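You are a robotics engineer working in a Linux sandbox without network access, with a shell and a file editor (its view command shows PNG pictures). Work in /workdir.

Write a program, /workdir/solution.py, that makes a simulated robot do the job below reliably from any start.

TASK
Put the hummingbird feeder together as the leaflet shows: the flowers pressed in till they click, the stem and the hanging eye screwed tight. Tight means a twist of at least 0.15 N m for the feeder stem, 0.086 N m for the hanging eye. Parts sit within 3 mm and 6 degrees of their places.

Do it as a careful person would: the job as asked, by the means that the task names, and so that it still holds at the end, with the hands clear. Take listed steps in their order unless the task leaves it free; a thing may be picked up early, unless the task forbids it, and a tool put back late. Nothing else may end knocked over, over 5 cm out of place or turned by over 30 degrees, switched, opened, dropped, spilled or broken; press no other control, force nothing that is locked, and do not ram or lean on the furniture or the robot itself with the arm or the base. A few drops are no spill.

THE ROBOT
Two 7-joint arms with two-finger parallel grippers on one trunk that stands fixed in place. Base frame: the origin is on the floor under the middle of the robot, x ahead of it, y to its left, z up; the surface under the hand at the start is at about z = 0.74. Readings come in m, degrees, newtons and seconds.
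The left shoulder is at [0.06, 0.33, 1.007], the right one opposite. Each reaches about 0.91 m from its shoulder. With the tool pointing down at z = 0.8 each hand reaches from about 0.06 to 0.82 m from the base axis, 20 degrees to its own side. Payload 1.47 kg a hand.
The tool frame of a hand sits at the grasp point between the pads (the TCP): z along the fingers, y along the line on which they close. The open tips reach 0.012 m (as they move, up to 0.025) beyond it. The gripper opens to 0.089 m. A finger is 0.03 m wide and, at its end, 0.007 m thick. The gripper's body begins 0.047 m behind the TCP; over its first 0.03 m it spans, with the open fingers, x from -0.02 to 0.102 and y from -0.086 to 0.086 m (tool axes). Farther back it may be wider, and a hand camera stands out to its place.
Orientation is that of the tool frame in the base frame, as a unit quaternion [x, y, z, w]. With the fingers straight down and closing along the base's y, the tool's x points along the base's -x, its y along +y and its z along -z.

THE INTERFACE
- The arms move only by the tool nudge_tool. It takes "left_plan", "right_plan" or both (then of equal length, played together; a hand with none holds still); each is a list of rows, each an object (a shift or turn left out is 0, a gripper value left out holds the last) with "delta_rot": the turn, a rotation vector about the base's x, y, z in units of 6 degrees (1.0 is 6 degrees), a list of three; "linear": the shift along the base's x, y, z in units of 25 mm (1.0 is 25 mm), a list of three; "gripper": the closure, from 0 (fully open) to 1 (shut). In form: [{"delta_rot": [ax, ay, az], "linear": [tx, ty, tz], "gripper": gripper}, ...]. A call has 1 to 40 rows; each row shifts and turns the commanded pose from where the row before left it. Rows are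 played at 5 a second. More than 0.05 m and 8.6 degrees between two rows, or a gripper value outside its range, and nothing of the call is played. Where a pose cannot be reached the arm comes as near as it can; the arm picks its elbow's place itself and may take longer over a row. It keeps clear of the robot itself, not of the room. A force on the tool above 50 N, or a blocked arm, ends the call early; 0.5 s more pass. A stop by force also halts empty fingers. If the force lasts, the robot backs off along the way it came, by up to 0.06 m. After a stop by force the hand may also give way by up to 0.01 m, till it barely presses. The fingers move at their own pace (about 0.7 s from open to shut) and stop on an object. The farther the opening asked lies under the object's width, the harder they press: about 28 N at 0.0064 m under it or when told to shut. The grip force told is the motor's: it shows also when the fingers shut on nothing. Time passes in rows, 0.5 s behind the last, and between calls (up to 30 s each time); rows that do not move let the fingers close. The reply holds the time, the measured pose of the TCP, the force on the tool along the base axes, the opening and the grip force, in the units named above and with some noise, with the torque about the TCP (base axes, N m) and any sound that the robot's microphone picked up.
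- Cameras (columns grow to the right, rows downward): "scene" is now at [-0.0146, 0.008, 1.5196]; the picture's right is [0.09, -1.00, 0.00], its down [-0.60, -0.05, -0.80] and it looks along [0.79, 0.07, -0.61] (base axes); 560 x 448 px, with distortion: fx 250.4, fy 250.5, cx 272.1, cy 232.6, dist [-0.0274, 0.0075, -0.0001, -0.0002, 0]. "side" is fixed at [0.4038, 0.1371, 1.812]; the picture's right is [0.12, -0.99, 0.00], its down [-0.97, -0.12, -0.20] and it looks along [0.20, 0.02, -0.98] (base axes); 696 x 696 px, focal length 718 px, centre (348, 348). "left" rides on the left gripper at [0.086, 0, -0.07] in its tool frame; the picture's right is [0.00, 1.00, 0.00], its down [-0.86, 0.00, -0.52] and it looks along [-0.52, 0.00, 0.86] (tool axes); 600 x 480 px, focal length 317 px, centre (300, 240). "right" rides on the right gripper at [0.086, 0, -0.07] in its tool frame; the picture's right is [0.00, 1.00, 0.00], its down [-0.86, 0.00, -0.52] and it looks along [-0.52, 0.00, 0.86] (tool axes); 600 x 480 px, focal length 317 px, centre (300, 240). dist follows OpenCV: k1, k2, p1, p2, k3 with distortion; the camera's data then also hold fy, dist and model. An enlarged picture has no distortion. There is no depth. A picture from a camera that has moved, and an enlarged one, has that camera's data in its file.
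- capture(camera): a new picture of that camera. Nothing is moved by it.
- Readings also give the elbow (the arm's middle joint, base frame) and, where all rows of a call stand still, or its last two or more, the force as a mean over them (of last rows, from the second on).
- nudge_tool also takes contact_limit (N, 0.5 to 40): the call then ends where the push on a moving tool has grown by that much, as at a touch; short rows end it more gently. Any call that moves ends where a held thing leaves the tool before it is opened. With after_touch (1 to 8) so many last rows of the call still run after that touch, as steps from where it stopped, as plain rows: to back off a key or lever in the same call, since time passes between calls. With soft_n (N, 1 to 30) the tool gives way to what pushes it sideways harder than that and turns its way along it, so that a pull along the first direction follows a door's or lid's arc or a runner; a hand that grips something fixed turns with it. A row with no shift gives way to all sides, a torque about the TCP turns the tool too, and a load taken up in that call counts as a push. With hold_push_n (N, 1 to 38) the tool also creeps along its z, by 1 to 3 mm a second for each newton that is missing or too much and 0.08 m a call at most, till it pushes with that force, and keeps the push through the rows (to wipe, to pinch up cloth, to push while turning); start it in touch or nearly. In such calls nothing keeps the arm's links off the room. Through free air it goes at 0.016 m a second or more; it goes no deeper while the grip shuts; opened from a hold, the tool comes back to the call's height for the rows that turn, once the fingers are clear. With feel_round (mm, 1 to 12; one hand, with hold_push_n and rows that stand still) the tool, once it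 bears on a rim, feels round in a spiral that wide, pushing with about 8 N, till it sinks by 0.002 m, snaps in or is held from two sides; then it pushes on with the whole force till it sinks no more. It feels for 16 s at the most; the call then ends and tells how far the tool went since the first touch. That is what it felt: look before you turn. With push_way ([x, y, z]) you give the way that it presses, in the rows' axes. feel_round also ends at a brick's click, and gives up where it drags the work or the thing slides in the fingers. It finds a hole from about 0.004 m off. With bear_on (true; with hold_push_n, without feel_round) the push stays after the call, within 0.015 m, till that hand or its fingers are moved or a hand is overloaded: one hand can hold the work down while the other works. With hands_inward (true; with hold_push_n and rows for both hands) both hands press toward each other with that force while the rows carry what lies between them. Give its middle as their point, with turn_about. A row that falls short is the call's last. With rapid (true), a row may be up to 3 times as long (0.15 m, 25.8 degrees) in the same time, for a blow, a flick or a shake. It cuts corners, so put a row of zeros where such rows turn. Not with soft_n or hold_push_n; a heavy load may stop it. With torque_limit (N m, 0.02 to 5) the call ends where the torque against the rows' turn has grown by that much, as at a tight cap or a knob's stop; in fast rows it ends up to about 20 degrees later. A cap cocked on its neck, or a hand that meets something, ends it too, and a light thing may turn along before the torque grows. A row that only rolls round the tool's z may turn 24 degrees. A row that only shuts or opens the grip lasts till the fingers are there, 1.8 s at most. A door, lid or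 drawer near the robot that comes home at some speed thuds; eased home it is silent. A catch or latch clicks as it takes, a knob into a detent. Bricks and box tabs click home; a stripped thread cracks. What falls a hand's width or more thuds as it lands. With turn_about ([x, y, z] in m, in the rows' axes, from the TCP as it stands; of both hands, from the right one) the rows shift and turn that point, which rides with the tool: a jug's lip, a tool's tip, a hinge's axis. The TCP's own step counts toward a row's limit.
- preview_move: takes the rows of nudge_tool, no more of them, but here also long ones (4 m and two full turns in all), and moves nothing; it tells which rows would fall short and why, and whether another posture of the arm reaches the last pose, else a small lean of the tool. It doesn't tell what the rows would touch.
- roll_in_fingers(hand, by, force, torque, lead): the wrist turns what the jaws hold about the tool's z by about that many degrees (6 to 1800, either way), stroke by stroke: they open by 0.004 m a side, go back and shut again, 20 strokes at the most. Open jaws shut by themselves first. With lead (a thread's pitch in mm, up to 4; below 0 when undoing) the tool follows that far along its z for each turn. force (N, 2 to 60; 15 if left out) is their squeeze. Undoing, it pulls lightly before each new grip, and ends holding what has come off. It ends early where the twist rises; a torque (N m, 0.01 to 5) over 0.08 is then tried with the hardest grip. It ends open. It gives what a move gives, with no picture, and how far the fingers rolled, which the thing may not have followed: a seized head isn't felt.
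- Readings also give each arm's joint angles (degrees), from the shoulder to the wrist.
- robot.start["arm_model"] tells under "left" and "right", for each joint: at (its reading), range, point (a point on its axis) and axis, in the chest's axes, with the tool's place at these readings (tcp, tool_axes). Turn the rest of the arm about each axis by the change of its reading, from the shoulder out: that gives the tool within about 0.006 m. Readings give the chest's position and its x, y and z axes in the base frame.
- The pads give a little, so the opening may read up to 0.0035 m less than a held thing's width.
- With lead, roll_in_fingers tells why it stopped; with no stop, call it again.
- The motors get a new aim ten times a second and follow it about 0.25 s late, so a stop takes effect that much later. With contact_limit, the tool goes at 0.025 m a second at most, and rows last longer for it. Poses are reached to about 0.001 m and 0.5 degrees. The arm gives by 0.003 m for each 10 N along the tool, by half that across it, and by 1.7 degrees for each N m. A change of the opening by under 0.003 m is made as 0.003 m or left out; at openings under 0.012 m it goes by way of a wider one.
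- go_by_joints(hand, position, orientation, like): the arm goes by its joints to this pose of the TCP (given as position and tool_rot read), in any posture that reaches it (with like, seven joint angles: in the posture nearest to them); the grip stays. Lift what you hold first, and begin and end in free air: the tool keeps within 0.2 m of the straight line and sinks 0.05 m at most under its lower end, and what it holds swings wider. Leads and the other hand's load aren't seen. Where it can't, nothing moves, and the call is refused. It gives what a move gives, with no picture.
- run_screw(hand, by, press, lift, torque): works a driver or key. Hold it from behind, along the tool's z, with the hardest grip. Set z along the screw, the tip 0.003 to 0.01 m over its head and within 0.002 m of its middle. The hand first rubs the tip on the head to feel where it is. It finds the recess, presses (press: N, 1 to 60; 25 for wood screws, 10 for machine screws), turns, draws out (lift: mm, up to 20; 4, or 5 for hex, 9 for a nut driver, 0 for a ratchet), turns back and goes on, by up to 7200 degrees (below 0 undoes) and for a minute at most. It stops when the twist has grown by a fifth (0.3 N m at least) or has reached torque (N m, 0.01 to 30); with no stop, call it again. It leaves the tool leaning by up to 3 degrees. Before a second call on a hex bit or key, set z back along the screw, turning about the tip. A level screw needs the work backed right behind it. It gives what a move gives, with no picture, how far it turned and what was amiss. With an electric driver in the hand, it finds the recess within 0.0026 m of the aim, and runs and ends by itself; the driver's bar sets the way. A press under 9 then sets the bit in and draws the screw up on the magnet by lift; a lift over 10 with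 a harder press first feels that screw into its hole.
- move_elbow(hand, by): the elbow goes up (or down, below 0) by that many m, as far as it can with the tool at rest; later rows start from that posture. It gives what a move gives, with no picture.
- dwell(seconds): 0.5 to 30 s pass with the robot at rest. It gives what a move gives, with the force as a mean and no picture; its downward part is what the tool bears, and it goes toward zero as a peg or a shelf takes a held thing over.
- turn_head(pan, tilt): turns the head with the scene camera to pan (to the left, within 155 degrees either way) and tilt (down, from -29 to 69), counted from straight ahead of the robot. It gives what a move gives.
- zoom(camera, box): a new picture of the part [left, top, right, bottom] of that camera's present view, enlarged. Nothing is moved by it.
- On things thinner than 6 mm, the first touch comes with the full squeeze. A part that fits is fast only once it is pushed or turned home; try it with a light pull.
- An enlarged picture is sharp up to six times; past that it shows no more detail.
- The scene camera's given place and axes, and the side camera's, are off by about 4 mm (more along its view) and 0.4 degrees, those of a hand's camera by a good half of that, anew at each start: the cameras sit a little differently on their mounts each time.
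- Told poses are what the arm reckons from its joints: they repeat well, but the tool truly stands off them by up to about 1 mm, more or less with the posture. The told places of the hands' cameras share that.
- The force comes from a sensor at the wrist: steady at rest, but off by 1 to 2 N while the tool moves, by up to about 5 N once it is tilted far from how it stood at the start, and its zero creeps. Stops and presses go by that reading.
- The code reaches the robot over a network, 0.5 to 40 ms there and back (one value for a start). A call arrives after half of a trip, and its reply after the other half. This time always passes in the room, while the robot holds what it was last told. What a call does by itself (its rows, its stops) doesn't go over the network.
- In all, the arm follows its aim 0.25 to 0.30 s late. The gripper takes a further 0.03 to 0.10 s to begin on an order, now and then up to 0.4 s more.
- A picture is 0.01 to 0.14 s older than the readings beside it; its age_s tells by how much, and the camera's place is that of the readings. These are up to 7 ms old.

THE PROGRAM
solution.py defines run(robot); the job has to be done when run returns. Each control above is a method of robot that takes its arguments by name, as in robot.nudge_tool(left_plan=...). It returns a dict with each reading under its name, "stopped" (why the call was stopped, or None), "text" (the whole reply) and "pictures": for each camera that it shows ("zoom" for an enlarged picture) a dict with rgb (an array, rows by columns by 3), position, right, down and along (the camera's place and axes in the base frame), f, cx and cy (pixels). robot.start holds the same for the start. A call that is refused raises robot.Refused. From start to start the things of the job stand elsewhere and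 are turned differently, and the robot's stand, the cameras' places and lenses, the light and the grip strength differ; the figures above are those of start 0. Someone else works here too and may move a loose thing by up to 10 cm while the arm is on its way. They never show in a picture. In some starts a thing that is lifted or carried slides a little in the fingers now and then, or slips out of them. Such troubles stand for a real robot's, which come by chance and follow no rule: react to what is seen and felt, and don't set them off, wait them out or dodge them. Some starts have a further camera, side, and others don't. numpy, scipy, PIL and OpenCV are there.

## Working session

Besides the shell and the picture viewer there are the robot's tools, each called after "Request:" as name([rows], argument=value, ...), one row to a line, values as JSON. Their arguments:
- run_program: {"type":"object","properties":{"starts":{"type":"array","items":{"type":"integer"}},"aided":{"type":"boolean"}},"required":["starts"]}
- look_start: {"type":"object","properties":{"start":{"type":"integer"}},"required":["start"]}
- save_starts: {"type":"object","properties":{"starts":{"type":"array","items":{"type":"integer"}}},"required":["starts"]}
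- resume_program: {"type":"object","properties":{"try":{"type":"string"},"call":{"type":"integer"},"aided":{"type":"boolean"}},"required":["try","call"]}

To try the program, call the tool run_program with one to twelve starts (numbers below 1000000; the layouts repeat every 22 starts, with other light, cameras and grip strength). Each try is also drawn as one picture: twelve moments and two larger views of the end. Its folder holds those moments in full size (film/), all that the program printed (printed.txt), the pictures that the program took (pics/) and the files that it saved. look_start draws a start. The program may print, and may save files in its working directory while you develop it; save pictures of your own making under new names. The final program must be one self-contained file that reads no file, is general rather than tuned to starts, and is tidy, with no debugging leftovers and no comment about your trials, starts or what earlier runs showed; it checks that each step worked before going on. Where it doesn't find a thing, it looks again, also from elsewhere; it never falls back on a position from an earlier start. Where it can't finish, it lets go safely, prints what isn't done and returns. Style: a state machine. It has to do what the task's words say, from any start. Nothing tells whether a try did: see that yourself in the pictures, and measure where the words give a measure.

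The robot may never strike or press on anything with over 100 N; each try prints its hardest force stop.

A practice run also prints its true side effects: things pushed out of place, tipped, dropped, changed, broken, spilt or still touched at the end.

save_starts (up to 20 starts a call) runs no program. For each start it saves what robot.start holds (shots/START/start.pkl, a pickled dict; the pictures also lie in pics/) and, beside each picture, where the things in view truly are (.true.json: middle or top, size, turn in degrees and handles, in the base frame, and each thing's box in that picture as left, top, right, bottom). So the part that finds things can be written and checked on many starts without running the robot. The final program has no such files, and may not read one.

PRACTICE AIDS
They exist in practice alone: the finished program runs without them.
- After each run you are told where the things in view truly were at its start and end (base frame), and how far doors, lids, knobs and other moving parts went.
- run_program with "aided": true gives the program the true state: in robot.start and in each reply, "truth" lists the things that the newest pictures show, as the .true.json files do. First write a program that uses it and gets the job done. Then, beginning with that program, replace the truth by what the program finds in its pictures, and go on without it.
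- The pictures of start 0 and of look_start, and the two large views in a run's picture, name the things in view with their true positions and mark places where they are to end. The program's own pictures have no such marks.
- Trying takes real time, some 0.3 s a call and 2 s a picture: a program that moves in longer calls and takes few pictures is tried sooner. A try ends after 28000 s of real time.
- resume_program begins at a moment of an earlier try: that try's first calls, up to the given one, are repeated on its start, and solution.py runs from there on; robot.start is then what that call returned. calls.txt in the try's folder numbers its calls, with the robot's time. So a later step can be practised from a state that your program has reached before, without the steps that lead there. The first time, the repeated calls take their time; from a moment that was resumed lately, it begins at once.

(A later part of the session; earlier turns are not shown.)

```bash
cd /workdir; ls; wc -l dev/*.py; cat dev/build.sh; cat dev/base0.py dev/shapes.py
```

```text
data
dev
mont.py
pics
runs
shots
show.py
solution.py
start0
t.py
v
   198 dev/aided.py
    71 dev/base.py
    55 dev/base0.py
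    43 dev/cal1.py
    10 dev/collect.py
    58 dev/dv.py
    24 dev/e1.py
    23 dev/e2.py
    39 dev/e3.py
    22 dev/e4.py
    19 dev/e5.py
    13 dev/e6.py
    25 dev/e7.py
    44 dev/hooks.py
   495 dev/job.py
    13 dev/lg.py
    17 dev/log.py
   211 dev/motion.py
   179 dev/motion_old.py
    14 dev/mt.py
    54 dev/parts0.py
   178 dev/plan.py
   142 dev/shapes.py
    15 dev/t1.py
    12 dev/t10.py
    26 dev/t11.py
    16 dev/t2.py
     9 dev/t3.py
    24 dev/t4.py
    23 dev/t5.py
     9 dev/t6.py
     6 dev/t7.py
    28 dev/t8.py
    23 dev/t9.py
    60 dev/util.py
   153 dev/vision.py
   224 dev/world.py
  2575 total
#!/bin/bash
# build.sh dev [extra.py] | final
cd /workdir/dev
if [ "$1" = final ]; then cat base0.py shapes.py vision.py world.py motion.py plan.py job.py | grep -v '#D$' > ../solution.py
else cat base0.py shapes.py vision.py world.py motion.py plan.py job.py hooks.py $2 > ../solution.py; fi
python -c "compile(open('/workdir/solution.py').read(),'s','exec')" && wc -l ../solution.py
"""Assembles the hummingbird feeder: cover, six flowers, stem, ant moat, seal and hanging eye.

The head camera finds the parts, a hand camera measures each one against a model of its shape, and touch, sound and
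twist tell when it is home. Lengths are in metres and angles in degrees, unless a name or docstring says mm.
"""
from dataclasses import dataclass, field, replace
from enum import Enum, auto
from functools import cached_property, lru_cache

import cv2
import numpy as np
from scipy.ndimage import gaussian_filter1d
from scipy.spatial.transform import Rotation

MM = 0.001
UP = np.array([0.0, 0.0, 1.0])
TABLE = 0.74


class Setback(Exception):
    """A step did not work; the machine looks again and retries."""


def turn_z(degrees):
    c, s = np.cos(np.radians(degrees)), np.sin(np.radians(degrees))
    return np.array([[c, -s, 0], [s, c, 0], [0, 0, 1]])


def turn_y(degrees):
    c, s = np.cos(np.radians(degrees)), np.sin(np.radians(degrees))
    return np.array([[c, 0, s], [0, 1, 0], [-s, 0, c]])


def toward(degrees):
    return turn_z(degrees)[:, 0]


def bearing(vector):
    return float(np.degrees(np.arctan2(vector[1], vector[0])))


def wrap(degrees):
    return (degrees + 180) % 360 - 180


def apart(a, b):
    return float(np.hypot(a[0] - b[0], a[1] - b[1]))


def unit(vectors):
    return vectors / np.maximum(np.linalg.norm(vectors, axis=-1, keepdims=True), 1e-12)


def circle(radius, count):
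    return np.array([radius * toward(360 * k / count) for k in range(count)])


# ---------------------------------------------------------------- The parts

def lathe(profile, sides=36, petals=0.0):
    """Loops of a turned body from its (radius, height) outline in mm, listed from the bottom outward and up."""
    angle = np.arange(sides) * 2 * np.pi / sides
    radius, height = np.array(profile, float).T[:, :, None]
    radius = radius * (1 - np.reshape(petals, (-1, 1)) * (1 - np.abs(np.cos(2.5 * angle))))
    return np.stack([radius * np.cos(angle), radius * np.sin(angle), height + 0 * angle], axis=2)


def hoop(radius, wire, sides=36):
    angle = np.arange(21) * np.pi / 10
    return lathe(np.c_[radius + wire * np.cos(angle), wire * np.sin(angle)], sides)


def slab(sections):
    """Loops of a bar from its cross-sections (height, half length in x, y from, y to) in mm."""
    loops = [[(half, low, z), (half, high, z), (-half, high, z), (-half, low, z)] for z, half, low, high in sections]
    loops = np.array(loops, float)
    ends = np.repeat(loops.mean(axis=1, keepdims=True), 4, axis=1)
    return np.concatenate([ends[:1], loops, ends[-1:]])


class Shape:
    """A surface of quads, with sample points along all edges that can show in a picture.

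    spins are the turns about its axis under which its outline differs.
    """

    def __init__(self, tint, *bodies, spacing=1.5, spins=(0,)):
        self.tint, self.bodies, self.spins = tint, bodies, spins
        quads, normals, samples = [], [], []
        for loops in bodies:
            beside = np.roll(loops, -1, axis=1)
            normal = unit(np.cross(beside[1:] - loops[:-1], loops[1:] - beside[:-1]))
            quads.append(np.stack([loops[:-1], beside[:-1], beside[1:], loops[1:]], axis=2).reshape(-1, 4, 3))
            normals.append(normal.reshape(-1, 3))
            for edges in ((loops[1:-1], beside[1:-1], normal[:-1], normal[1:]),
                          (loops[:-1], loops[1:], normal, np.roll(normal, 1, axis=1))):
                start, end, one, other = (array.reshape(-1, 3) for array in edges)
                count = np.ceil(np.linalg.norm(end - start, axis=1) / spacing).astype(int)
                edge = np.repeat(np.arange(len(count)), count)
                share = (np.arange(len(edge)) - (np.cumsum(count) - count)[edge] + 0.5) / count[edge]
                samples.append(np.c_[(start[edge] + (end - start)[edge] * share[:, None]) * MM,
                                     unit(end - start)[edge], one[edge], other[edge]])
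        self.quads, self.normals = np.vstack(quads) * MM, np.vstack(normals)
        self.points, self.tangents, self.one, self.other = np.split(np.vstack(samples), 4, axis=1)
        self.sharp = np.sum(self.one * self.other, axis=1) < 0.8
        self.corners = np.unique(self.quads.reshape(-1, 3).round(5), axis=0)
        self.middle = (self.corners.min(axis=0) + self.corners.max(axis=0)) / 2


@dataclass(eq=False)
class Part:
    """A shape somewhere in the room; at is the middle of its foot."""
    shape: Shape
    at: np.ndarray
    axes: np.ndarray = field(default_factory=lambda: np.eye(3))

    def place(self, points):
        return self.at + np.asarray(points) @ self.axes.T

    def moved(self, by):
        return replace(self, at=self.at + by)

    def spun(self, degrees):
        return replace(self, axes=self.axes @ turn_z(degrees))

    def seen_from(self, frame):
        return Part(self.shape, (self.at - frame.at) @ frame.axes, frame.axes.T @ self.axes)

    def carried_by(self, frame):
        return Part(self.shape, frame.place(self.at), frame.axes @ self.axes)

    @property
    def corners(self):
        return self.place(self.shape.corners)

    @property
    def middle(self):
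        return self.place(self.shape.middle)

    @property
    def yaw(self):
        return bearing(self.axes[:, 0])

    @property
    def tilt(self):
        return float(np.degrees(np.arccos(np.clip(self.axes[2, 2], -1, 1))))


HOLES = circle(56 * MM, 6)
COVER_TOP = 12 * MM
BOWL = Shape("clear", lathe([(0, 0), (85, 0), (85, 42), (80, 42), (50, 3.6), (0, 3.6)]), spacing=10)
CONE = Shape("red", lathe([(0, 3.6), (12, 3.6), (8.5, 41), (0, 41)]))
POST = Shape("gold", lathe([(4.05, 64), (4.05, 74.4), (3.05, 77.1), (0, 77.1)], 24), spacing=0.7)
HOLE = Shape("red", lathe([(5.6, 12), (4.6, 12), (4.6, 8)], 18))
ROD = Shape("gold", lathe([(2.72, 91), (2.72, 101), (2, 102), (0, 102)], 24), spacing=0.7)


@dataclass(eq=False)
class Kind:
    """How a part is handled.

    span is its width, grip the height above its foot where it is held, floor the lowest the fingertips may go, and
    lean the most the hand may lean when fitting it. Its foot meets the feeder at the height entry above the table,
    slides in to rest, and is home at seat. twist (N m) is what a screwed part is tightened to.
    """
    name: str
    shape: Shape
    span: float
    grip: float
    floor: float
    lean: float
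    entry: float
    rest: float
    seat: float
    twist: float = 0.0


COVER = Kind("cover", Shape("red", lathe([(0, 0), (89, 0), (89, 10.4), (83, 12), (15.3, 12), (15.3, 29.8),
                                          (4.35, 29.8), (4.35, 12), (0, 12)], 60),
                            hoop(105.6, 2.25, 60) + [0, 0, 9.7], *(HOLE.bodies[0] + at / MM for at in HOLES), spacing=4),
             span=0.031, grip=0.022, floor=0.015, lean=36, entry=0.069, rest=0.034, seat=0.034)
FLOWER = Kind("flower", Shape("gold", lathe([(0, 0), (3, 0), (4.6, 4), (4.6, 12), (13.8, 12.5), (16.3, 19.7),
                                             (14.6, 21.9), (2, 18.3), (2, 18.29), (0, 18.29)], 60,
                                            [0, 0, 0, 0, 0.09, 0.18, 0.17, 0, 0, 0]), spins=range(0, 72, 12)),
              span=0.031, grip=0.0185, floor=0.0145, lean=36, entry=0.046, rest=0.038, seat=0.034)
STEM = Kind("stem", Shape("gold", lathe([(0, 0), (12.7, 0), (12.7, 16.8), (6.8, 20.7), (6.8, 53), (12, 56.5),
                                         (12, 58.7), (2.72, 58.7), (2.72, 101), (2, 102), (0, 102)])),
            span=0.024, grip=0.0575, floor=0.044, lean=0, entry=0.077, rest=0.068, seat=0.064, twist=0.23)
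MOAT = Kind("ant moat", Shape("red", lathe([(0, 0), (24, 0), (28.1, 25.5), (25, 25.5), (21.5, 2.5), (8, 2.5),
                                            (8, 22.5), (3.5, 22.5), (3.5, 2), (0, 2)]), spacing=3),
            span=0.056, grip=0.023, floor=0.013, lean=0, entry=0.166, rest=0.123, seat=0.123)
SEAL = Kind("seal", Shape("dark", lathe([(3.65, 0), (10, 0), (10, 7), (4.4, 7), (3.65, 6.3), (3.65, 0)])),
            span=0.020, grip=0.0055, floor=0.0018, lean=0, entry=0.166, rest=0.146, seat=0.146)
EYE = Kind("hanging eye", Shape("gold", lathe([(0, 0), (11.1, 0), (11.1, 12.8), (4, 18), (0, 18)]),
                                hoop(14.05, 2.8) @ turn_y(90) @ turn_z(90) + [0, 0, 30], spins=range(0, 180, 15)),
           span=0.034, grip=0.030, floor=0.021, lean=0, entry=0.166, rest=0.157, seat=0.154, twist=0.135)
STEPS = [COVER] + [FLOWER] * 6 + [STEM, MOAT, SEAL, EYE]
```

```bash
cd /workdir; cat dev/vision.py dev/world.py
```

```text
# ---------------------------------------------------------------- Seeing

TAPS = np.arange(-24, 25)
UPRIGHT = (5, 5, 0, 0, 0, 5)
ANY_POSE = (4, 4, 4, 8, 8, 8)
SOUND_FIT = 0.42


class Picture:
    def __init__(self, data, offset=0.0):
        self.rgb = data["rgb"]
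        self.eye = np.array(data["position"]) + offset
        self.axes = np.array([data["right"], data["down"], data["along"]]).T
        self.focal, self.centre = data["f"], np.array([data["cx"], data["cy"]]) - 0.5
        self.size = np.array(self.rgb.shape[1::-1])
        red, green, blue = cv2.split(cv2.GaussianBlur(self.rgb.astype(np.float32), (0, 0), 0.7))
        self.redness, self.yellowness = (red - green) / (red + green + 20), (green - blue) / (green + blue + 30)
        self.light = red + green + blue
        self.tints = {"red": 1.5 * self.redness, "gold": 2.5 * self.yellowness, "dark": -np.sqrt(self.light + 30) / 9}

    def project(self, points):
        local = (points - self.eye) @ self.axes
        return self.centre + self.focal * local[..., :2] / np.maximum(local[..., 2:], 0.01)

    def on_level(self, pixels, height):
        flat = (np.asarray(pixels, float) - self.centre) / self.focal
        ray = flat @ self.axes[:, :2].T + self.axes[:, 2]
        return self.eye + ray * (height - self.eye[2]) / ray[..., 2:]

    def scale(self, point):
        return self.focal / ((point - self.eye) @ self.axes[:, 2])

    def box(self, points, margin):
        """The zoom box that holds the points with a margin around them."""
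        pixels = self.project(np.vstack([points + margin * way for way in (*np.eye(3), *-np.eye(3))]))
        low, high = np.clip([pixels.min(axis=0), pixels.max(axis=0)], 0, self.size)
        half = np.clip(np.max((high - low) / self.size) / 2, 1 / 12, 1 / 2) * self.size
        middle = np.clip((low + high) / 2, half, self.size - half)
        return [round(float(value)) for value in (*middle - half, *middle + half)]

    def sample(self, tint, pixels):
        return cv2.remap(self.tints[tint], pixels.astype(np.float32), None, cv2.INTER_LINEAR,
                         borderMode=cv2.BORDER_REPLICATE)

    def contrast(self, tint, centres, inner, outer):
        """How much stronger the tint is on a level circle of radius inner than on one of radius outer."""
        near, far = (self.sample(tint, self.project(centres[:, None] + circle(radius, 10))).mean(axis=1)
                     for radius in (inner, outer))
        return near - far

    def facing(self, part):
        quads = part.place(part.shape.quads) - self.eye
        normals = part.shape.normals @ part.axes.T
        front = np.sum(normals * quads[:, 0], axis=1) < 0
        return quads[front], normals[front]

    def silhouette(self, parts):
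        mask = np.zeros(self.light.shape, np.uint8)
        for part in parts:
            for quad in np.round(self.project(self.facing(part)[0] + self.eye) * 8).astype(np.int32):
                cv2.fillConvexPoly(mask, quad, 1, shift=3)
        return mask

    def hidden(self, points, parts):
        rays = (points - self.eye).astype(np.float32)
        slack = 1 - 1.2 * MM / np.linalg.norm(rays, axis=1, keepdims=True)
        hidden = np.zeros(len(points), bool)
        for part in parts:
            quads, normals = self.facing(part)
            walls = np.cross(quads, np.roll(quads, -1, axis=1)).astype(np.float32)
            inside = np.all([rays @ walls[:, k].T <= 0 for k in range(4)], axis=0)
            nearer = np.sum(normals * quads.mean(axis=1), axis=1) > slack * (rays @ normals.T)
            hidden |= np.any(inside & nearer, axis=1)
        return hidden

    def edges(self, part, others=()):
        """The part's visible edge points, their outward directions in the picture, and which are outlines."""
        shape, view = part.shape, (self.eye - part.at) @ part.axes - part.shape.points
        one, other = np.sum(shape.one * view, axis=1) > 0, np.sum(shape.other * view, axis=1) > 0
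        chosen = np.flatnonzero((one != other) | (one & other & shape.sharp))
        points = part.place(shape.points[chosen])
        pixels = self.project(points)
        along = unit(self.project(points + MM * shape.tangents[chosen] @ part.axes.T) - pixels)
        across = along[:, ::-1] * [1, -1]
        outward = self.project(points + MM * (shape.one + shape.other)[chosen] @ part.axes.T) - pixels
        across *= np.where(np.sum(across * outward, axis=1) < 0, -1, 1)[:, None]
        keep = np.all((pixels > 4) & (pixels < self.size - 5), axis=1)
        keep[keep] = ~self.hidden(points[keep], [part, *others])
        return points[keep], across[keep], (one != other)[chosen][keep]

    def evidence(self, tint, pixels, across, outline, step):
        """Edge strength at taps along each edge point's outward direction."""
        taps = pixels[:, None] + TAPS[:, None] * step * across[:, None]
        own, shade = (3 * gaussian_filter1d(self.sample(name, taps), 1.2, order=1) for name in (tint, "dark"))
        return np.where(outline[:, None], np.maximum(-own, 0) + 0.3 * np.abs(shade), np.abs(shade))


def best_shift(strength, across):
    """The taps at which the edge points lie after the one shift in the picture that most of them vote for."""
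    shifts = np.stack(np.meshgrid(TAPS[2:-2], TAPS[2:-2]), axis=-1).reshape(-1, 2)
    shifts = shifts[np.hypot(*shifts.T) < TAPS[-2]]
    taps = np.round(shifts @ across.T).astype(int) - TAPS[0]
    votes = (strength / (strength + 0.2))[np.arange(len(across)), taps].mean(axis=1)
    return across @ shifts[np.argmax(votes * (1 - 0.15 * np.sum(shifts ** 2, axis=1) / TAPS[-1] ** 2))]


def align(pictures, part, slack, others=(), search=8 * MM):
    """Fits the part's edges to the pictures. slack: doubt in x, y, z (mm) and about x, y, z (degrees).

    Returns the fitted part and the share of its outline that was found in place.
    """
    slack = np.maximum(np.array(slack, float), 1e-4)
    total, support = np.zeros(6), 0.0
    for sweep, span in enumerate((search, search / 3, 0, 0)):
        pivot, tables = part.middle, []
        for picture in pictures:
            points, across, outline = picture.edges(part, others)
            if outline.sum() < 8:
                continue
            pixels = picture.project(points)
            step = max(span * picture.scale(pivot) / TAPS[-1], 0.5, picture.focal / 2000)
            moves = [MM * axis + 0 * points for axis in np.eye(3)]
            moves += [np.radians(1) * np.cross(axis, points - pivot) for axis in np.eye(3)]
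            slopes = np.array([np.sum((picture.project(points + move / 10) - pixels) * across, axis=1)
                               for move in moves]).T * 10 / step
            strength = picture.evidence(part.shape.tint, pixels, across, outline, step)
            guess = best_shift(strength, across) if sweep == 0 else np.zeros(len(points))
            tables.append((strength, slopes, guess, outline))
        if not tables:
            return part, 0.0
        strength, slopes, guess, outline = (np.concatenate(column) for column in zip(*tables))
        for width in (4, 4, 3, 3, 2, 2, 2, 2):
            pull = strength ** 2 * np.exp(-0.5 * ((TAPS - guess[:, None]) / width) ** 2) + 1e-12
            found = pull @ TAPS / pull.sum(axis=1)
            weight = pull.max(axis=1) / (pull.max(axis=1) + 0.1 ** 2)
            weighted = slopes.T * weight * min(1, 60 / len(weight)) / 2
            change = np.linalg.solve(weighted @ slopes + np.diag(slack ** -2), weighted @ found - total / slack ** 2)
            guess = slopes @ change
        total += change
        turn = Rotation.from_rotvec(change[3:], degrees=True).as_matrix()
        part = replace(part, at=pivot + change[:3] * MM + turn @ (part.at - pivot), axes=turn @ part.axes)
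        support = float(np.mean((weight > 0.3)[outline] & (np.abs(found - guess) < 1)[outline]))
    return part, support


def align_best(pictures, guesses, slack, others=(), search=8 * MM):
    return max((align(pictures, guess, slack, others, search) for guess in guesses), key=lambda fit: fit[1])


def spins_of(part):
    return [part.spun(spin) for spin in part.shape.spins]


# ---------------------------------------------------------------- The table

CELL = 1.5 * MM
CORNER = np.array([0.38, -0.44, TABLE])
GRID = CORNER + CELL * np.stack([*np.mgrid[:520, :780], np.zeros((520, 780))], axis=2)
BLOCK_HEIGHT = 18 * MM


def cells(points):
    index = np.round((points[..., :2] - CORNER[:2]) / CELL).astype(int)
    return tuple(np.clip(index, 0, np.array(GRID.shape[:2]) - 1).T)


def disc(radius):
    return cv2.getStructuringElement(cv2.MORPH_ELLIPSE, (2 * round(radius / CELL) + 1,) * 2)


def grown(mask, by):
    return (cv2.dilate if by > 0 else cv2.erode)(mask.astype(np.uint8), disc(abs(by))) > 0


def blobs(mask):
    """The mask's connected patches as arrays of (column, row), the largest first."""
    _, labels = cv2.connectedComponents(mask.astype(np.uint8))
    sizes = np.bincount(labels.ravel())
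    order = [k for k in np.argsort(-sizes)[:40] if k and sizes[k] > 30]
    return [np.argwhere(labels == k)[:, ::-1].astype(np.int32) for k in order]


def largest_hull(mask, thread):
    """The convex hull of the mask's largest broad patch, without offshoots as thin as thread."""
    hull = np.zeros(mask.shape, np.uint8)
    for blob in blobs(grown(grown(mask, -thread / 2), thread / 2))[:1]:
        if len(blob) > (0.04 / CELL) ** 2:
            cv2.fillConvexPoly(hull, cv2.convexHull(blob), 1)
    return hull


class Overhead(Picture):
    """Pictures from one point, joined into one that looks straight down, with a pixel for each cell of the table.

    unexplained holds, for each tint, the pixels that no part accounts for yet.
    """

    def __init__(self, pictures):
        eye, rgb = pictures[0].eye, np.zeros(GRID.shape, np.uint8)
        for picture in pictures:
            pixels = picture.project(GRID).astype(np.float32)
            inside = np.all((pixels >= 1) & (pixels <= picture.size - 2), axis=2)
            rgb[inside] = cv2.remap(picture.rgb, pixels, None, cv2.INTER_LINEAR)[inside]
        row, column = (eye - CORNER)[:2] / CELL + 0.5
        super().__init__({"rgb": rgb, "position": eye, "right": (0, 1, 0), "down": (1, 0, 0), "along": -UP,
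                          "f": (eye[2] - TABLE) / CELL, "cx": column, "cy": row})
        self.green = (self.redness < -0.04) & (np.abs(self.yellowness - 0.07) < 0.08) & (self.light > 170)
        if not self.green.any():
            raise Setback("the table is not in view")
        red, yellow = (channel - np.median(channel[self.green]) + usual
                       for channel, usual in ((self.redness, -0.125), (self.yellowness, 0.06)))
        light = self.light / np.median(self.light[self.green])
        warm = (red > -0.04) & (red < 0.25) & (yellow > 0.085)
        gold = warm & (yellow > 0.23)
        self.white = (np.abs(red) < 0.05) & (np.abs(yellow) < 0.05) & (light > 1.3)
        self.wood = largest_hull(warm & ~gold & (red > 0) & (light > 0.7), 3 * MM)
        self.unexplained = {"red": (red > 0.25) & (yellow < 0.2),
                            "gold": gold | (warm & grown(gold, 9 * MM) & ~grown(self.wood, 6 * MM)),
                            "dark": (light < 0.62) & (light > 0) & (np.abs(red) < 0.18) & (yellow < 0.1)}

    def explain(self, parts, doubt=4.5 * MM):
        for tint, mask in self.unexplained.items():
            mask &= ~grown(self.silhouette([part for part in parts if part.shape.tint == tint]), doubt)

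    def ground(self):
        """The heights of the table, the flowers' block and the leaflet, and the part of the table that is in use."""
        top = self.project(GRID + UP * BLOCK_HEIGHT).astype(np.float32)
        block = self.wood & cv2.remap(self.wood, top, None, cv2.INTER_NEAREST)
        table = largest_hull(self.green, 24 * MM)
        leaflet = largest_hull(self.white & (table > 0), 12 * MM)
        slope = np.minimum(0.04 + 4 * CELL * np.cumsum(leaflet, axis=0), 0.3)
        heights = TABLE + BLOCK_HEIGHT * block + leaflet * slope
        return heights.astype(np.float32), (table > leaflet) & (GRID[..., 0] < 1.05)

    def match(self, part, reach):
        """Slides the part's silhouette over its tint nearby. Gives how alike they are, and the part moved there."""
        inside = self.silhouette([part])
        left, top, width, height = cv2.boundingRect(inside)
        if width * height < 30:
            return 0.0, part
        inside, reach = np.pad(inside[top:top + height, left:left + width], 5), round(reach / CELL)
        rim = grown(inside, 6 * MM) & ~grown(inside, 1.5 * MM)
        window = np.pad(self.unexplained[part.shape.tint], reach + 5)[top:, left:]
        window = window[:height + 2 * reach + 10, :width + 2 * reach + 10].astype(np.float32)
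        pattern = (inside / inside.sum() - rim / rim.sum()).astype(np.float32)
        _, likeness, _, shift = cv2.minMaxLoc(cv2.matchTemplate(window, pattern, cv2.TM_CCORR))
        return likeness, part.moved(self.on_level(self.project(part.middle) + shift - reach, part.middle[2]) - part.middle)

    def find(self, shape, height, region):
        """The part of this shape that stands upright with its foot at this height within the region, or None."""
        model, matches = Part(shape, UP * height), []
        for blob in blobs(self.unexplained[shape.tint]):
            guess = model.moved(self.on_level(blob.mean(axis=0), model.middle[2]) - model.middle)
            reach = CELL * (np.ptp(blob, axis=0).max() / 2 + 6)
            matches += [self.match(part, reach) for part in (spins_of(guess) if shape is EYE.shape else [guess])]
        likeness, part = max((entry for entry in matches if region[cells(entry[1].at)]), key=lambda entry: entry[0],
                             default=(0, None))
        if likeness < 0.55:
            return None
        self.explain([part])
        part.likeness = likeness  #D
        return part


class Relief:
    """The height of whatever stands on each cell of the table."""

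    def __init__(self, ground, parts):
        quads = np.vstack([np.zeros((0, 4, 3))] + [part.place(part.shape.quads) for part in parts])
        tops, layer = quads[:, :, 2].max(axis=1), np.zeros_like(ground)
        corners = np.round((quads[:, :, 1::-1] - CORNER[1::-1]) / CELL * 8).astype(np.int32)
        for k in np.argsort(tops):
            cv2.fillConvexPoly(layer, corners[k], float(tops[k]), shift=3)
        self.heights, self.widened = np.maximum(ground, layer), {}

    def around(self, margin):
        if margin not in self.widened:
            self.widened[margin] = cv2.dilate(self.heights, disc(margin))
        return self.widened[margin]

    def clearance(self, points, margin):
        return float(np.min(points[:, 2] - self.around(margin)[cells(points)]))

    def meets(self, picture, pixel, above):
        """Where the sight line through the pixel first comes down to that height above whatever stands there."""
        points = np.array([picture.on_level(pixel, TABLE + above + k * MM) for k in range(180, -1, -2)])
        return points[np.argmax(points[:, 2] <= self.heights[cells(points)] + above + MM)]


class Feeder:
    """The basin and the parts fitted to it, in a frame that turns with the cover."""

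    def __init__(self, at):
        self.frame = Part(BOWL, at)
        self.fitted = []
        self.measured = False

    @property
    def at(self):
        return self.frame.at

    @property
    def parts(self):
        return [replace(self.frame, shape=shape) for shape in (BOWL, CONE, POST)] + [
            part.carried_by(self.frame) for part in self.fitted]

    def part(self, kind):
        return next(part for part in self.parts if part.shape is kind.shape)

    def move_to(self, point):
        self.frame = replace(self.frame, at=np.r_[point[:2], TABLE])

    def filled(self):
        return np.array([any(apart(part.at, hole) < 10 * MM for part in self.fitted) for hole in HOLES])

    def seats(self, kind):
        places = HOLES[~self.filled()] if kind is FLOWER else np.zeros((1, 3))
        return [Part(kind.shape, place + UP * kind.seat).carried_by(self.frame) for place in places]

    def target(self, kind, seat):
        """What a part of this kind is aimed at."""
        if kind is FLOWER:
            return replace(seat, shape=HOLE)
        if kind in (COVER, STEM):
            return replace(self.frame, shape=POST)
        return replace(self.part(STEM), shape=STEM.shape if kind is MOAT else ROD)

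    def measure_cover(self, picture, fingers):
        cover = Part(COVER.shape, self.at + UP * COVER.seat, self.frame.axes)
        others = [fingers] + [part for part in self.parts[3:] if part.shape is not COVER.shape]
        cover, support = align([picture], cover, (8, 8, 0, 0, 0, 0), others, 18 * MM)
        if support < SOUND_FIT:
            raise Setback("the cover is not to be seen on the basin")

        def likeness(turn):
            holes = cover.spun(turn).place(HOLES + UP * COVER_TOP)
            seen = np.where(self.filled(), picture.contrast("gold", holes + UP * 8 * MM, 10 * MM, 21 * MM),
                            -picture.contrast("red", holes, 2.5 * MM, 7.5 * MM))
            return seen.sum() - abs(turn) / 200

        cover, _ = align([picture], cover.spun(max(range(-180, 180), key=likeness)), (2, 2, 0, 0, 0, 1), others, 3 * MM)
        self.frame = Part(BOWL, cover.at - UP * COVER.seat, cover.axes)


def orientations(shape):
    """Ways a part may lie, spread evenly."""
    for tilt in np.arange(0, 46 if shape is COVER.shape else 181, 22.5):
        for azimuth in np.linspace(0, 360, max(1, round(16 * np.sin(np.radians(tilt)))), endpoint=False):
            for spin in shape.spins[::3] if shape is EYE.shape else [0]:
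                yield turn_z(azimuth) @ turn_y(tilt) @ turn_z(spin)


def crossing(eyes, points):
    """The place nearest to the lines from the eyes through the points."""
    across = [np.eye(3) - np.outer(ray, ray) for ray in unit(np.array(points) - eyes)]
    return np.linalg.solve(sum(across), sum(matrix @ eye for matrix, eye in zip(across, eyes)))


def any_pose(pictures, shape, spot, known):
    """Finds a part near the spot, however it lies, in pictures from two places. Gives the part and its support."""
    views, guesses = [Overhead([picture]) for picture in pictures], []
    for view in views:
        view.explain(known, 3 * MM)
    for axes in orientations(shape):
        part = Part(shape, spot - axes @ shape.middle, axes)
        for reach in (45 * MM, 9 * MM):
            likeness, moved = zip(*(view.match(part, reach) for view in views))
            part = part.moved(crossing([view.eye for view in views], [one.middle for one in moved]) - part.middle)
        if abs(part.middle[2] - spot[2]) < 0.06:
            guesses.append((np.mean(likeness), part))
    fits = []
    for _, guess in sorted(guesses, key=lambda entry: -entry[0])[:10]:
        part, _ = align_best(pictures, spins_of(guess)[::2] if shape is FLOWER.shape else [guess], ANY_POSE, known, 5 * MM)
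        fits.append(align(pictures, part, ANY_POSE, known, 2 * MM))
    return max(fits, key=lambda fit: fit[1], default=(None, 0.0))
```

```bash
cd /workdir; cat dev/motion.py dev/plan.py
```

```text
# ---------------------------------------------------------------- The arms

FULL_GAP = 0.0889
FLIP = np.diag([1.0, -1.0, -1.0])
SHOULDER = {"left": np.array([0.06, 0.33, 1.007]), "right": np.array([0.06, -0.33, 1.007])}
WRIST_REACH, WRIST_BACK, WRIST_ASIDE = 0.643, 0.247, 0.076
YAW_RANGE = 120
CAMERA, SIGHT = np.array([0.086, 0, -0.07]), np.array([-0.52, 0, 0.86])


@dataclass(eq=False)
class Pose:
    """A hand's pose. Its camera lies toward yaw; lean tips the fingers that way, bank tips them sideways."""
    at: np.ndarray
    yaw: float
    lean: float = 0.0
    bank: float = 0.0

    @cached_property
    def axes(self):
        return Rotation.from_euler("ZYX", [self.yaw, -self.lean, self.bank], degrees=True).as_matrix() @ FLIP

    def place(self, points):
        return self.at + np.asarray(points) @ self.axes.T

    def moved(self, by):
        return replace(self, at=self.at + by)

    def swing(self, other):
        return float(np.linalg.norm([other.yaw - self.yaw, other.lean - self.lean, other.bank - self.bank]))

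    def steps_to(self, other, count):
        ends = [np.r_[pose.at, pose.yaw, pose.lean, pose.bank] for pose in (self, other)]
        return [Pose(row[:3], *row[3:]) for row in np.linspace(*ends, count + 1)[1:]]


PARKED = {"left": Pose(np.array([0.36, 0.62, 0.97]), 30), "right": Pose(np.array([0.42, -0.45, 0.97]), 0)}


def tip_reach(gap):
    """How far the fingertips reach beyond the TCP; they swing on an arc as they close."""
    aside = 0.0355 - (FULL_GAP - gap) / 2
    return float(np.sqrt(0.055 ** 2 - aside ** 2)) - 0.030


def finger_shape(gap):
    half, tip = gap / 2 / MM + 0.15, tip_reach(gap) / MM - 1.3
    corners = ((37.3, 11.9), (36.4, 14.1), (34.2, 15), (3.1, 15), (0.9, 14.1), (0, 11.9))
    pad = slab([(tip - back, width, half, half + 2.1) for back, width in corners])
    plate = slab([(tip - back, 15, half + 2.1, half + 7.3) for back in (37.3, 0)])
    return Shape("dark", *(body @ turn_z(angle) for body in (pad, plate) for angle in (0, 180)))


@lru_cache
def hand_points(gap):
    """Points on the fingers, the gripper's body, its camera and the wrist, in the tool frame."""
    half, tip = gap / 2 / MM, tip_reach(gap) / MM
    finger = np.array([(half, tip), (half + 7, tip), (half + 13, tip - 10), (half + 13, tip - 25),
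                       (half + 19, tip - 42), (55 + 0.73 * half, -36 - 0.75 * half)])
    points = [(x, side * y, z) for start, end in zip(finger, finger[1:]) for y, z in np.linspace(start, end, 5)
              for side in (-1, 1) for x in np.linspace(-15, 15, 5)]
    points += [(x * width, y, z) for z, width in ((-48, 25), (-64, 27), (-80, 29), (-98, 31), (-115, 34), (-150, 38))
               for x in np.linspace(-1, 1, 7) for y in np.linspace(-52, 52, 13)]
    points += [(x, y, z) for y in np.linspace(-16, 16, 5)
               for x, z in ((-55, -82), (-55, -102), (-55, -122), (50, -108), (63, -100), (76, -78), (96, -64), (112, -86))]
    points += [(x, y, z) for x, y, _ in circle(48, 24) for z in range(-270, -169, 20)]
    return np.array(points) * MM


def row(shift=(0, 0, 0), turn=(0, 0, 0)):
    return {"linear": [float(value) / 0.025 for value in shift], "delta_rot": [float(value) / 6 for value in turn]}


class Arm:
    def __init__(self, robot, readings, side):
        self.robot, self.readings, self.side = robot, readings, side
        self.first_view, self.first_pose = Picture(robot.start["pictures"][side]), self.pose
        self.camera_offset = None

    def call(self, control, **arguments):
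        reply = getattr(self.robot, control)(**arguments)
        self.readings.update(reply)
        return reply

    def reading(self, name):
        return np.array(self.readings[f"{self.side}_{name}"])

    @property
    def at(self):
        return self.reading("position")

    @property
    def gap(self):
        return float(self.reading("finger_gap"))

    @property
    def pose(self):
        yaw, pitch, bank = (Rotation.from_quat(self.reading("tool_rot")) * Rotation.from_matrix(FLIP)).as_euler(
            "ZYX", degrees=True)
        near = self.heading(self.at) + self.reading("joint angles")[6] * (1 if self.side == "left" else -1)
        return Pose(self.at, near + wrap(yaw - near), -pitch, bank)

    @property
    def fingers(self):
        return Part(finger_shape(self.gap), self.at, self.pose.axes)

    def heading(self, point):
        return bearing(point - SHOULDER[self.side])

    def spare_reach(self, pose):
        along, out = pose.axes[:, 2], pose.at - SHOULDER[self.side]
        wrist = out - WRIST_BACK * along - WRIST_ASIDE * unit(out - along * (out @ along))
        return WRIST_REACH - float(np.linalg.norm(wrist))

    def within_reach(self, pose):
        for _ in range(200):
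            if self.spare_reach(pose) >= 0:
                break
            pose = pose.moved(-2 * MM * toward(self.heading(pose.at)))
        return pose

    def play(self, rows, **options):
        for first in range(0, len(rows), 40):
            reply = self.call("nudge_tool", **{f"{self.side}_plan": rows[first:first + 40]}, **options)
            if reply["stopped"]:
                break
        return reply

    def shift(self, by, step=0.02, rest=0, **options):
        count = max(1, int(np.ceil(np.linalg.norm(by) / step)))
        return self.play([row(np.asarray(by) / count)] * count + [row()] * rest, **options)

    def roll(self, degrees, step=22, **options):
        count = max(1, int(np.ceil(abs(degrees) / step)))
        return self.play([row(turn=UP * degrees / count)] * count, **options)

    def open(self, gap):
        return self.play([{"gripper": float(np.clip(1 - gap / FULL_GAP, 0, 1))}])

    def rows_through(self, poses, step, swing):
        rows, last = [], self.pose
        for goal in poses:
            count = int(np.ceil(max(np.linalg.norm(goal.at - last.at) / step, last.swing(goal) / swing) - 0.01))
            for pose in last.steps_to(goal, count):
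                rows.append(row(pose.at - last.at, Rotation.from_matrix(pose.axes @ last.axes.T).as_rotvec(degrees=True)))
                last = pose
        return rows

    def can_follow(self, poses):
        reply = self.robot.preview_move(**{f"{self.side}_plan": self.rows_through(poses, 1.0, 60)})
        return "fall short" not in reply["text"]

    def follow(self, poses, step=0.02):
        reply = self.play(self.rows_through(poses, step, 7.5) + [row()])
        if reply["stopped"]:
            raise Setback(reply["stopped"])
        if np.linalg.norm(self.at - poses[-1].at) > 6 * MM:
            raise Setback(f"the {self.side} hand fell short of its aim")

    def travel(self, goal, relief, load=None):
        """Goes to the goal over everything that stands in the way."""
        points, start = hand_points(self.gap), self.pose
        if load is not None:
            points = np.vstack([points, load.corners])
        for height in np.arange(min(start.at[2], goal.at[2]), 1.12, 0.01):
            up, over = (self.within_reach(pose.moved(UP * max(0, height - pose.at[2]))) for pose in (start, goal))
            if all(relief.clearance(pose.place(points), 15 * MM) > 11 * MM for pose in [up, *up.steps_to(over, 30)]):
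                break
        self.follow([up, over, goal], 0.035 if load is None else 0.02)

    def settle(self, point):
        for _ in range(5):
            miss = point - self.at
            if np.hypot(*miss[:2]) < 0.4 * MM and abs(miss[2]) < 0.7 * MM:
                break
            self.shift(0.7 * miss, rest=1)

    def look(self, points, margin):
        """A picture from the hand's camera, enlarged on the points."""
        pose = self.pose
        box = self.first_view.box(self.first_pose.place((points - pose.at) @ pose.axes), margin)
        data = self.call("zoom", camera=self.side, box=box)["pictures"]["zoom"]
        return Picture(data, 0.0 if self.camera_offset is None else pose.axes @ self.camera_offset)

    def calibrate(self):
        """Finds how the hand's camera really sits, from where it shows the fingers."""
        self.open(0.044)
        picture = self.look(self.fingers.corners, 8 * MM)
        fingers = self.fingers
        ray = unit(fingers.middle - picture.eye)
        seen, support = align_best([picture], [fingers.moved(ray * MM * k) for k in (0, -4, 4)], (4, 4, 4, 0, 0, 0))
        if support < 0.3:
            raise Setback(f"the {self.side} camera does not show its fingers clearly")
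        self.camera_offset = (fingers.at - seen.at) @ fingers.axes


class Head:
    """The scene camera, turned to the table. offset corrects where it is told to be."""

    PATCHES = [np.array([(x, y, TABLE) for x in (0.47, 1.02) for y in span]) for span in ((-0.34, 0.2), (0.1, 0.64))]

    def __init__(self, robot):
        self.robot, self.offset = robot, np.zeros(3)
        robot.turn_head(pan=8, tilt=48)
        self.first_view = Picture(robot.capture(camera="scene")["pictures"]["scene"])

    def look(self):
        replies = [self.robot.zoom(camera="scene", box=self.first_view.box(patch, 0.02)) for patch in self.PATCHES]
        return Overhead([Picture(reply["pictures"]["zoom"], self.offset) for reply in replies])


# ---------------------------------------------------------------- Planning a move

PLAY = 14 * MM
LEANS = range(-64, 65, 4)
NEARLY_UPRIGHT = 6


@dataclass(eq=False)
class Move:
    """One part's way from where it is to its seat, or (with no seat) to a better place on the table."""
    kind: Kind
    arm: Arm
    part: Part
    grip: Pose
    goal: Pose
    seat: Part = None

    @property
    def hover(self):
        return hover_over(self.grip, self.part, self.kind)


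def hover_over(pose, part, kind):
    """The pose raised till the fingertips are clear of the part."""
    return pose.moved(UP * (part.corners[:, 2].max() - pose.place(hand_points(kind.span))[:, 2].min() + 16 * MM))


def holding(held, foot, yaw, tilt=0.0):
    """The hand's pose that has the held part's foot at that point and its axis so far from upright."""
    x, y, z = FLIP @ held.axes[:, 2]
    lean = np.degrees(np.arctan2(x, z))
    pose = Pose(foot, yaw, lean - np.sign(lean) * tilt, np.degrees(np.arctan(y / z)) if z > 0.5 else 0.0)
    return pose.moved(-pose.axes @ held.at)


def overhang(kind, tilt):
    """How far the fingertips may reach below the grip of a part that rests with this tilt."""
    if tilt < NEARLY_UPRIGHT:
        return kind.grip - kind.floor
    up = turn_y(tilt)[2]
    return min(kind.grip * up[2] - float(np.min(kind.shape.corners @ up)) - 2 * MM, 20 * MM)


@lru_cache(maxsize=None)
def spot_on_pad(*limits):
    """The best place (off the middle, back from the tip) of the grip on a pad, given pairs of lean and overhang."""
    aside, back = np.mgrid[-12:12.1:0.5, 1.5:15:0.25] * MM
    hold = (15 * MM - np.abs(aside)) * back
    for lean, allowed in limits:
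        sin, cos = np.sin(np.radians(lean)), np.cos(np.radians(lean))
        hold *= back * cos + 15 * MM * abs(sin) + aside * sin <= allowed + 1e-6
    best = np.argmax(hold)
    return (aside.flat[best], back.flat[best]) if hold.any() else None


def ease(arm, pose, raised, kind, relief):
    """The cost of working at a pose: low when it is well within reach, roomy and not twisted; inf when impossible."""
    reach = min(arm.spare_reach(pose), arm.spare_reach(pose.moved(UP * raised)))
    if reach < 0 or abs(pose.lean) > 76:
        return np.inf
    points = pose.place(hand_points(kind.span + PLAY))
    tight = sum(relief.clearance(points, margin * MM) < -0.5 * MM for margin in (3, 6, 9, 15))
    if tight == 4:
        return np.inf
    return abs(pose.lean) + 0.03 * abs(pose.yaw - arm.heading(pose.at)) + 5 * tight ** 2 + 600 * max(0, 0.015 - reach)


def grip_yaws(arm, kind, part, to_seat):
    heading = arm.heading(part.at)
    if NEARLY_UPRIGHT < part.tilt < 180 - NEARLY_UPRIGHT:
        yaws = bearing(part.axes[:, 2]) + np.array([0, 180])
    elif kind is EYE:
        yaws = part.yaw + np.arange(0, 360, 180 if to_seat else 90)
    else:
        yaws = heading + np.arange(-YAW_RANGE, YAW_RANGE + 1, 15)
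    return [heading + wrap(yaw - heading) for yaw in yaws if abs(wrap(yaw - heading)) < YAW_RANGE + 1]


def grips(arms, kind, part, end_tilt, to_seat, relief):
    """The ways to take the part so that it can be put down with that tilt, the easiest first."""
    found, limits = [], [round(overhang(kind, tilt), 4) for tilt in (part.tilt, end_tilt)]
    for arm in arms:
        for yaw in grip_yaws(arm, kind, part, to_seat):
            for lean in LEANS:
                grip = Pose(part.place(UP * kind.grip), yaw, lean)
                end_lean = round(holding(part.seen_from(grip), grip.at, yaw, end_tilt).lean)
                if abs(end_lean) > (kind.lean + 3 if to_seat else 76):
                    continue
                spot = spot_on_pad((lean, limits[0]), (end_lean, limits[1]))
                if spot:
                    grip = grip.moved(-grip.axes @ [spot[0], 0, tip_reach(kind.span) - spot[1]])
                    cost = ease(arm, grip, np.ptp(part.corners[:, 2]) - kind.floor + 16 * MM, kind, relief)
                    found.append((cost + abs(end_lean) / 2, arm, grip))
    return [entry[1:] for entry in sorted(found, key=lambda entry: entry[0]) if entry[0] < np.inf]


def seat_goals(arm, kind, held, seats, relief):
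    for seat in seats:
        for turn in [90] if kind.twist else range(-90, 91, 15):
            goal = holding(held, seat.at, arm.heading(seat.at) + turn)
            cost = ease(arm, goal, TABLE + kind.entry + 20 * MM - seat.at[2], kind, relief)
            yield cost, goal, seat


def table_goals(arm, kind, held, tilt, spots, relief):
    for awkward, spot in spots:
        for turn in range(-YAW_RANGE, YAW_RANGE + 1, 30):
            goal = holding(held, spot, arm.heading(spot) + turn, tilt)
            part = held.carried_by(goal)
            goal = goal.moved(np.r_[(spot - part.middle)[:2], TABLE - part.corners[:, 2].min()])
            top_away = part.axes[:, 2] @ toward(bearing(spot - SHOULDER["left"]))
            yield ease(arm, goal, 40 * MM, kind, relief) + awkward + 60 * top_away, goal, None


def free_spots(kind, part, table, relief):
    """Spots on the table where the left hand could take the part easily, with their costs."""
    room = cv2.distanceTransform((table & (relief.heights < TABLE + MM)).astype(np.uint8), cv2.DIST_L2, 5) * CELL
    spots, room = GRID[::14, ::14].reshape(-1, 3), room[::14, ::14].ravel() - np.linalg.norm(kind.shape.corners[:, :2], axis=1).max()
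    far = np.linalg.norm((spots - SHOULDER["left"])[:, :2], axis=1)
    inland = grown(table, -45 * MM)[cells(spots)]
    costs = 60 * np.linalg.norm(spots - part.at, axis=1) - 600 * np.minimum(room, 0.06)
    good = np.flatnonzero(inland & (room > 12 * MM) & (far < (0.685 if part.tilt < NEARLY_UPRIGHT else 0.62)))
    return [(costs[k], spots[k]) for k in good[np.argsort(costs[good])][:40]]


def plan_move(arms, kind, part, relief, seats=(), table=None):
    """Plans the part's move to one of the seats or, given the table, to a better place on it. None if there is no way."""
    if seats:
        tilts = [0]
    else:
        spots = free_spots(kind, part, table, relief)
        tilts = [tilt for tilt in ((49, 70, 90) if kind is FLOWER else (0, 90)) if tilt < part.tilt + 25]
    for tilt in tilts:
        for arm, grip in grips(arms, kind, part, tilt, bool(seats), relief)[:24]:
            held = part.seen_from(grip)
            goals = seat_goals(arm, kind, held, seats, relief) if seats else table_goals(arm, kind, held, tilt, spots, relief)
            cost, goal, seat = min(goals, key=lambda entry: entry[0], default=(np.inf, None, None))
            if cost < np.inf:
                move = Move(kind, arm, part, grip, goal, seat)
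                if arm.can_follow([move.hover, grip, move.hover, goal.moved(UP * 20 * MM), goal]):
                    return move
    return None


def viewpoints(arms, spot, distance, relief, asides=(0.0,)):
    """An arm, and poses side by side from which its camera sees the spot from that distance."""
    found = []
    for arm in arms:
        for turn in range(-90, 91, 30):
            for lean in range(0, 61, 10):
                pose = Pose(spot, arm.heading(spot) + turn, lean)
                poses = [pose.moved(-pose.axes @ (CAMERA + distance * SIGHT + [0, aside, 0])) for aside in asides]
                if all(arm.spare_reach(one) > 5 * MM and
                       relief.clearance(one.place(hand_points(FULL_GAP)), 15 * MM) > 11 * MM for one in poses):
                    hidden = sum(relief.clearance(np.linspace(spot, one.place(CAMERA), 30)[2:], 3 * MM) < 0 for one in poses)
                    found.append((lean + abs(turn) / 10 + 30 * hidden + 20 * apart(spot, SHOULDER[arm.side]), arm, poses))
    if not found:
        raise Setback("no hand can look at that place")
    return min(found, key=lambda entry: entry[0])[1:]


def better_place(at, table, relief, avoid=None):
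    """Where the feeder could be slid to: in easy reach of the left hand and clear of other things, above all of avoid."""
    low, tall = (cv2.distanceTransform(free.astype(np.uint8), cv2.DIST_L2, 5) * CELL
                 for free in (table & (relief.heights < TABLE + MM), relief.heights < TABLE + COVER.seat - 5 * MM))
    room = np.minimum(low - 0.085, tall - 0.11)

    def cost(spot):
        way = room[cells(np.linspace(at, spot, 20))]
        if way.min() < min(way[0] - 2 * MM, 6 * MM):
            return np.inf
        crowding = 0 if avoid is None else max(0, 0.19 - apart(spot, avoid))
        return (apart(spot, at) + 10 * max(0, apart(spot, SHOULDER["left"]) - 0.61) + 5 * crowding
                - 3 * min(way[-1], 0.04))

    return min([at, *(at + shift for k in range(2, 17) for shift in circle(0.01 * k, 36))], key=cost)
```

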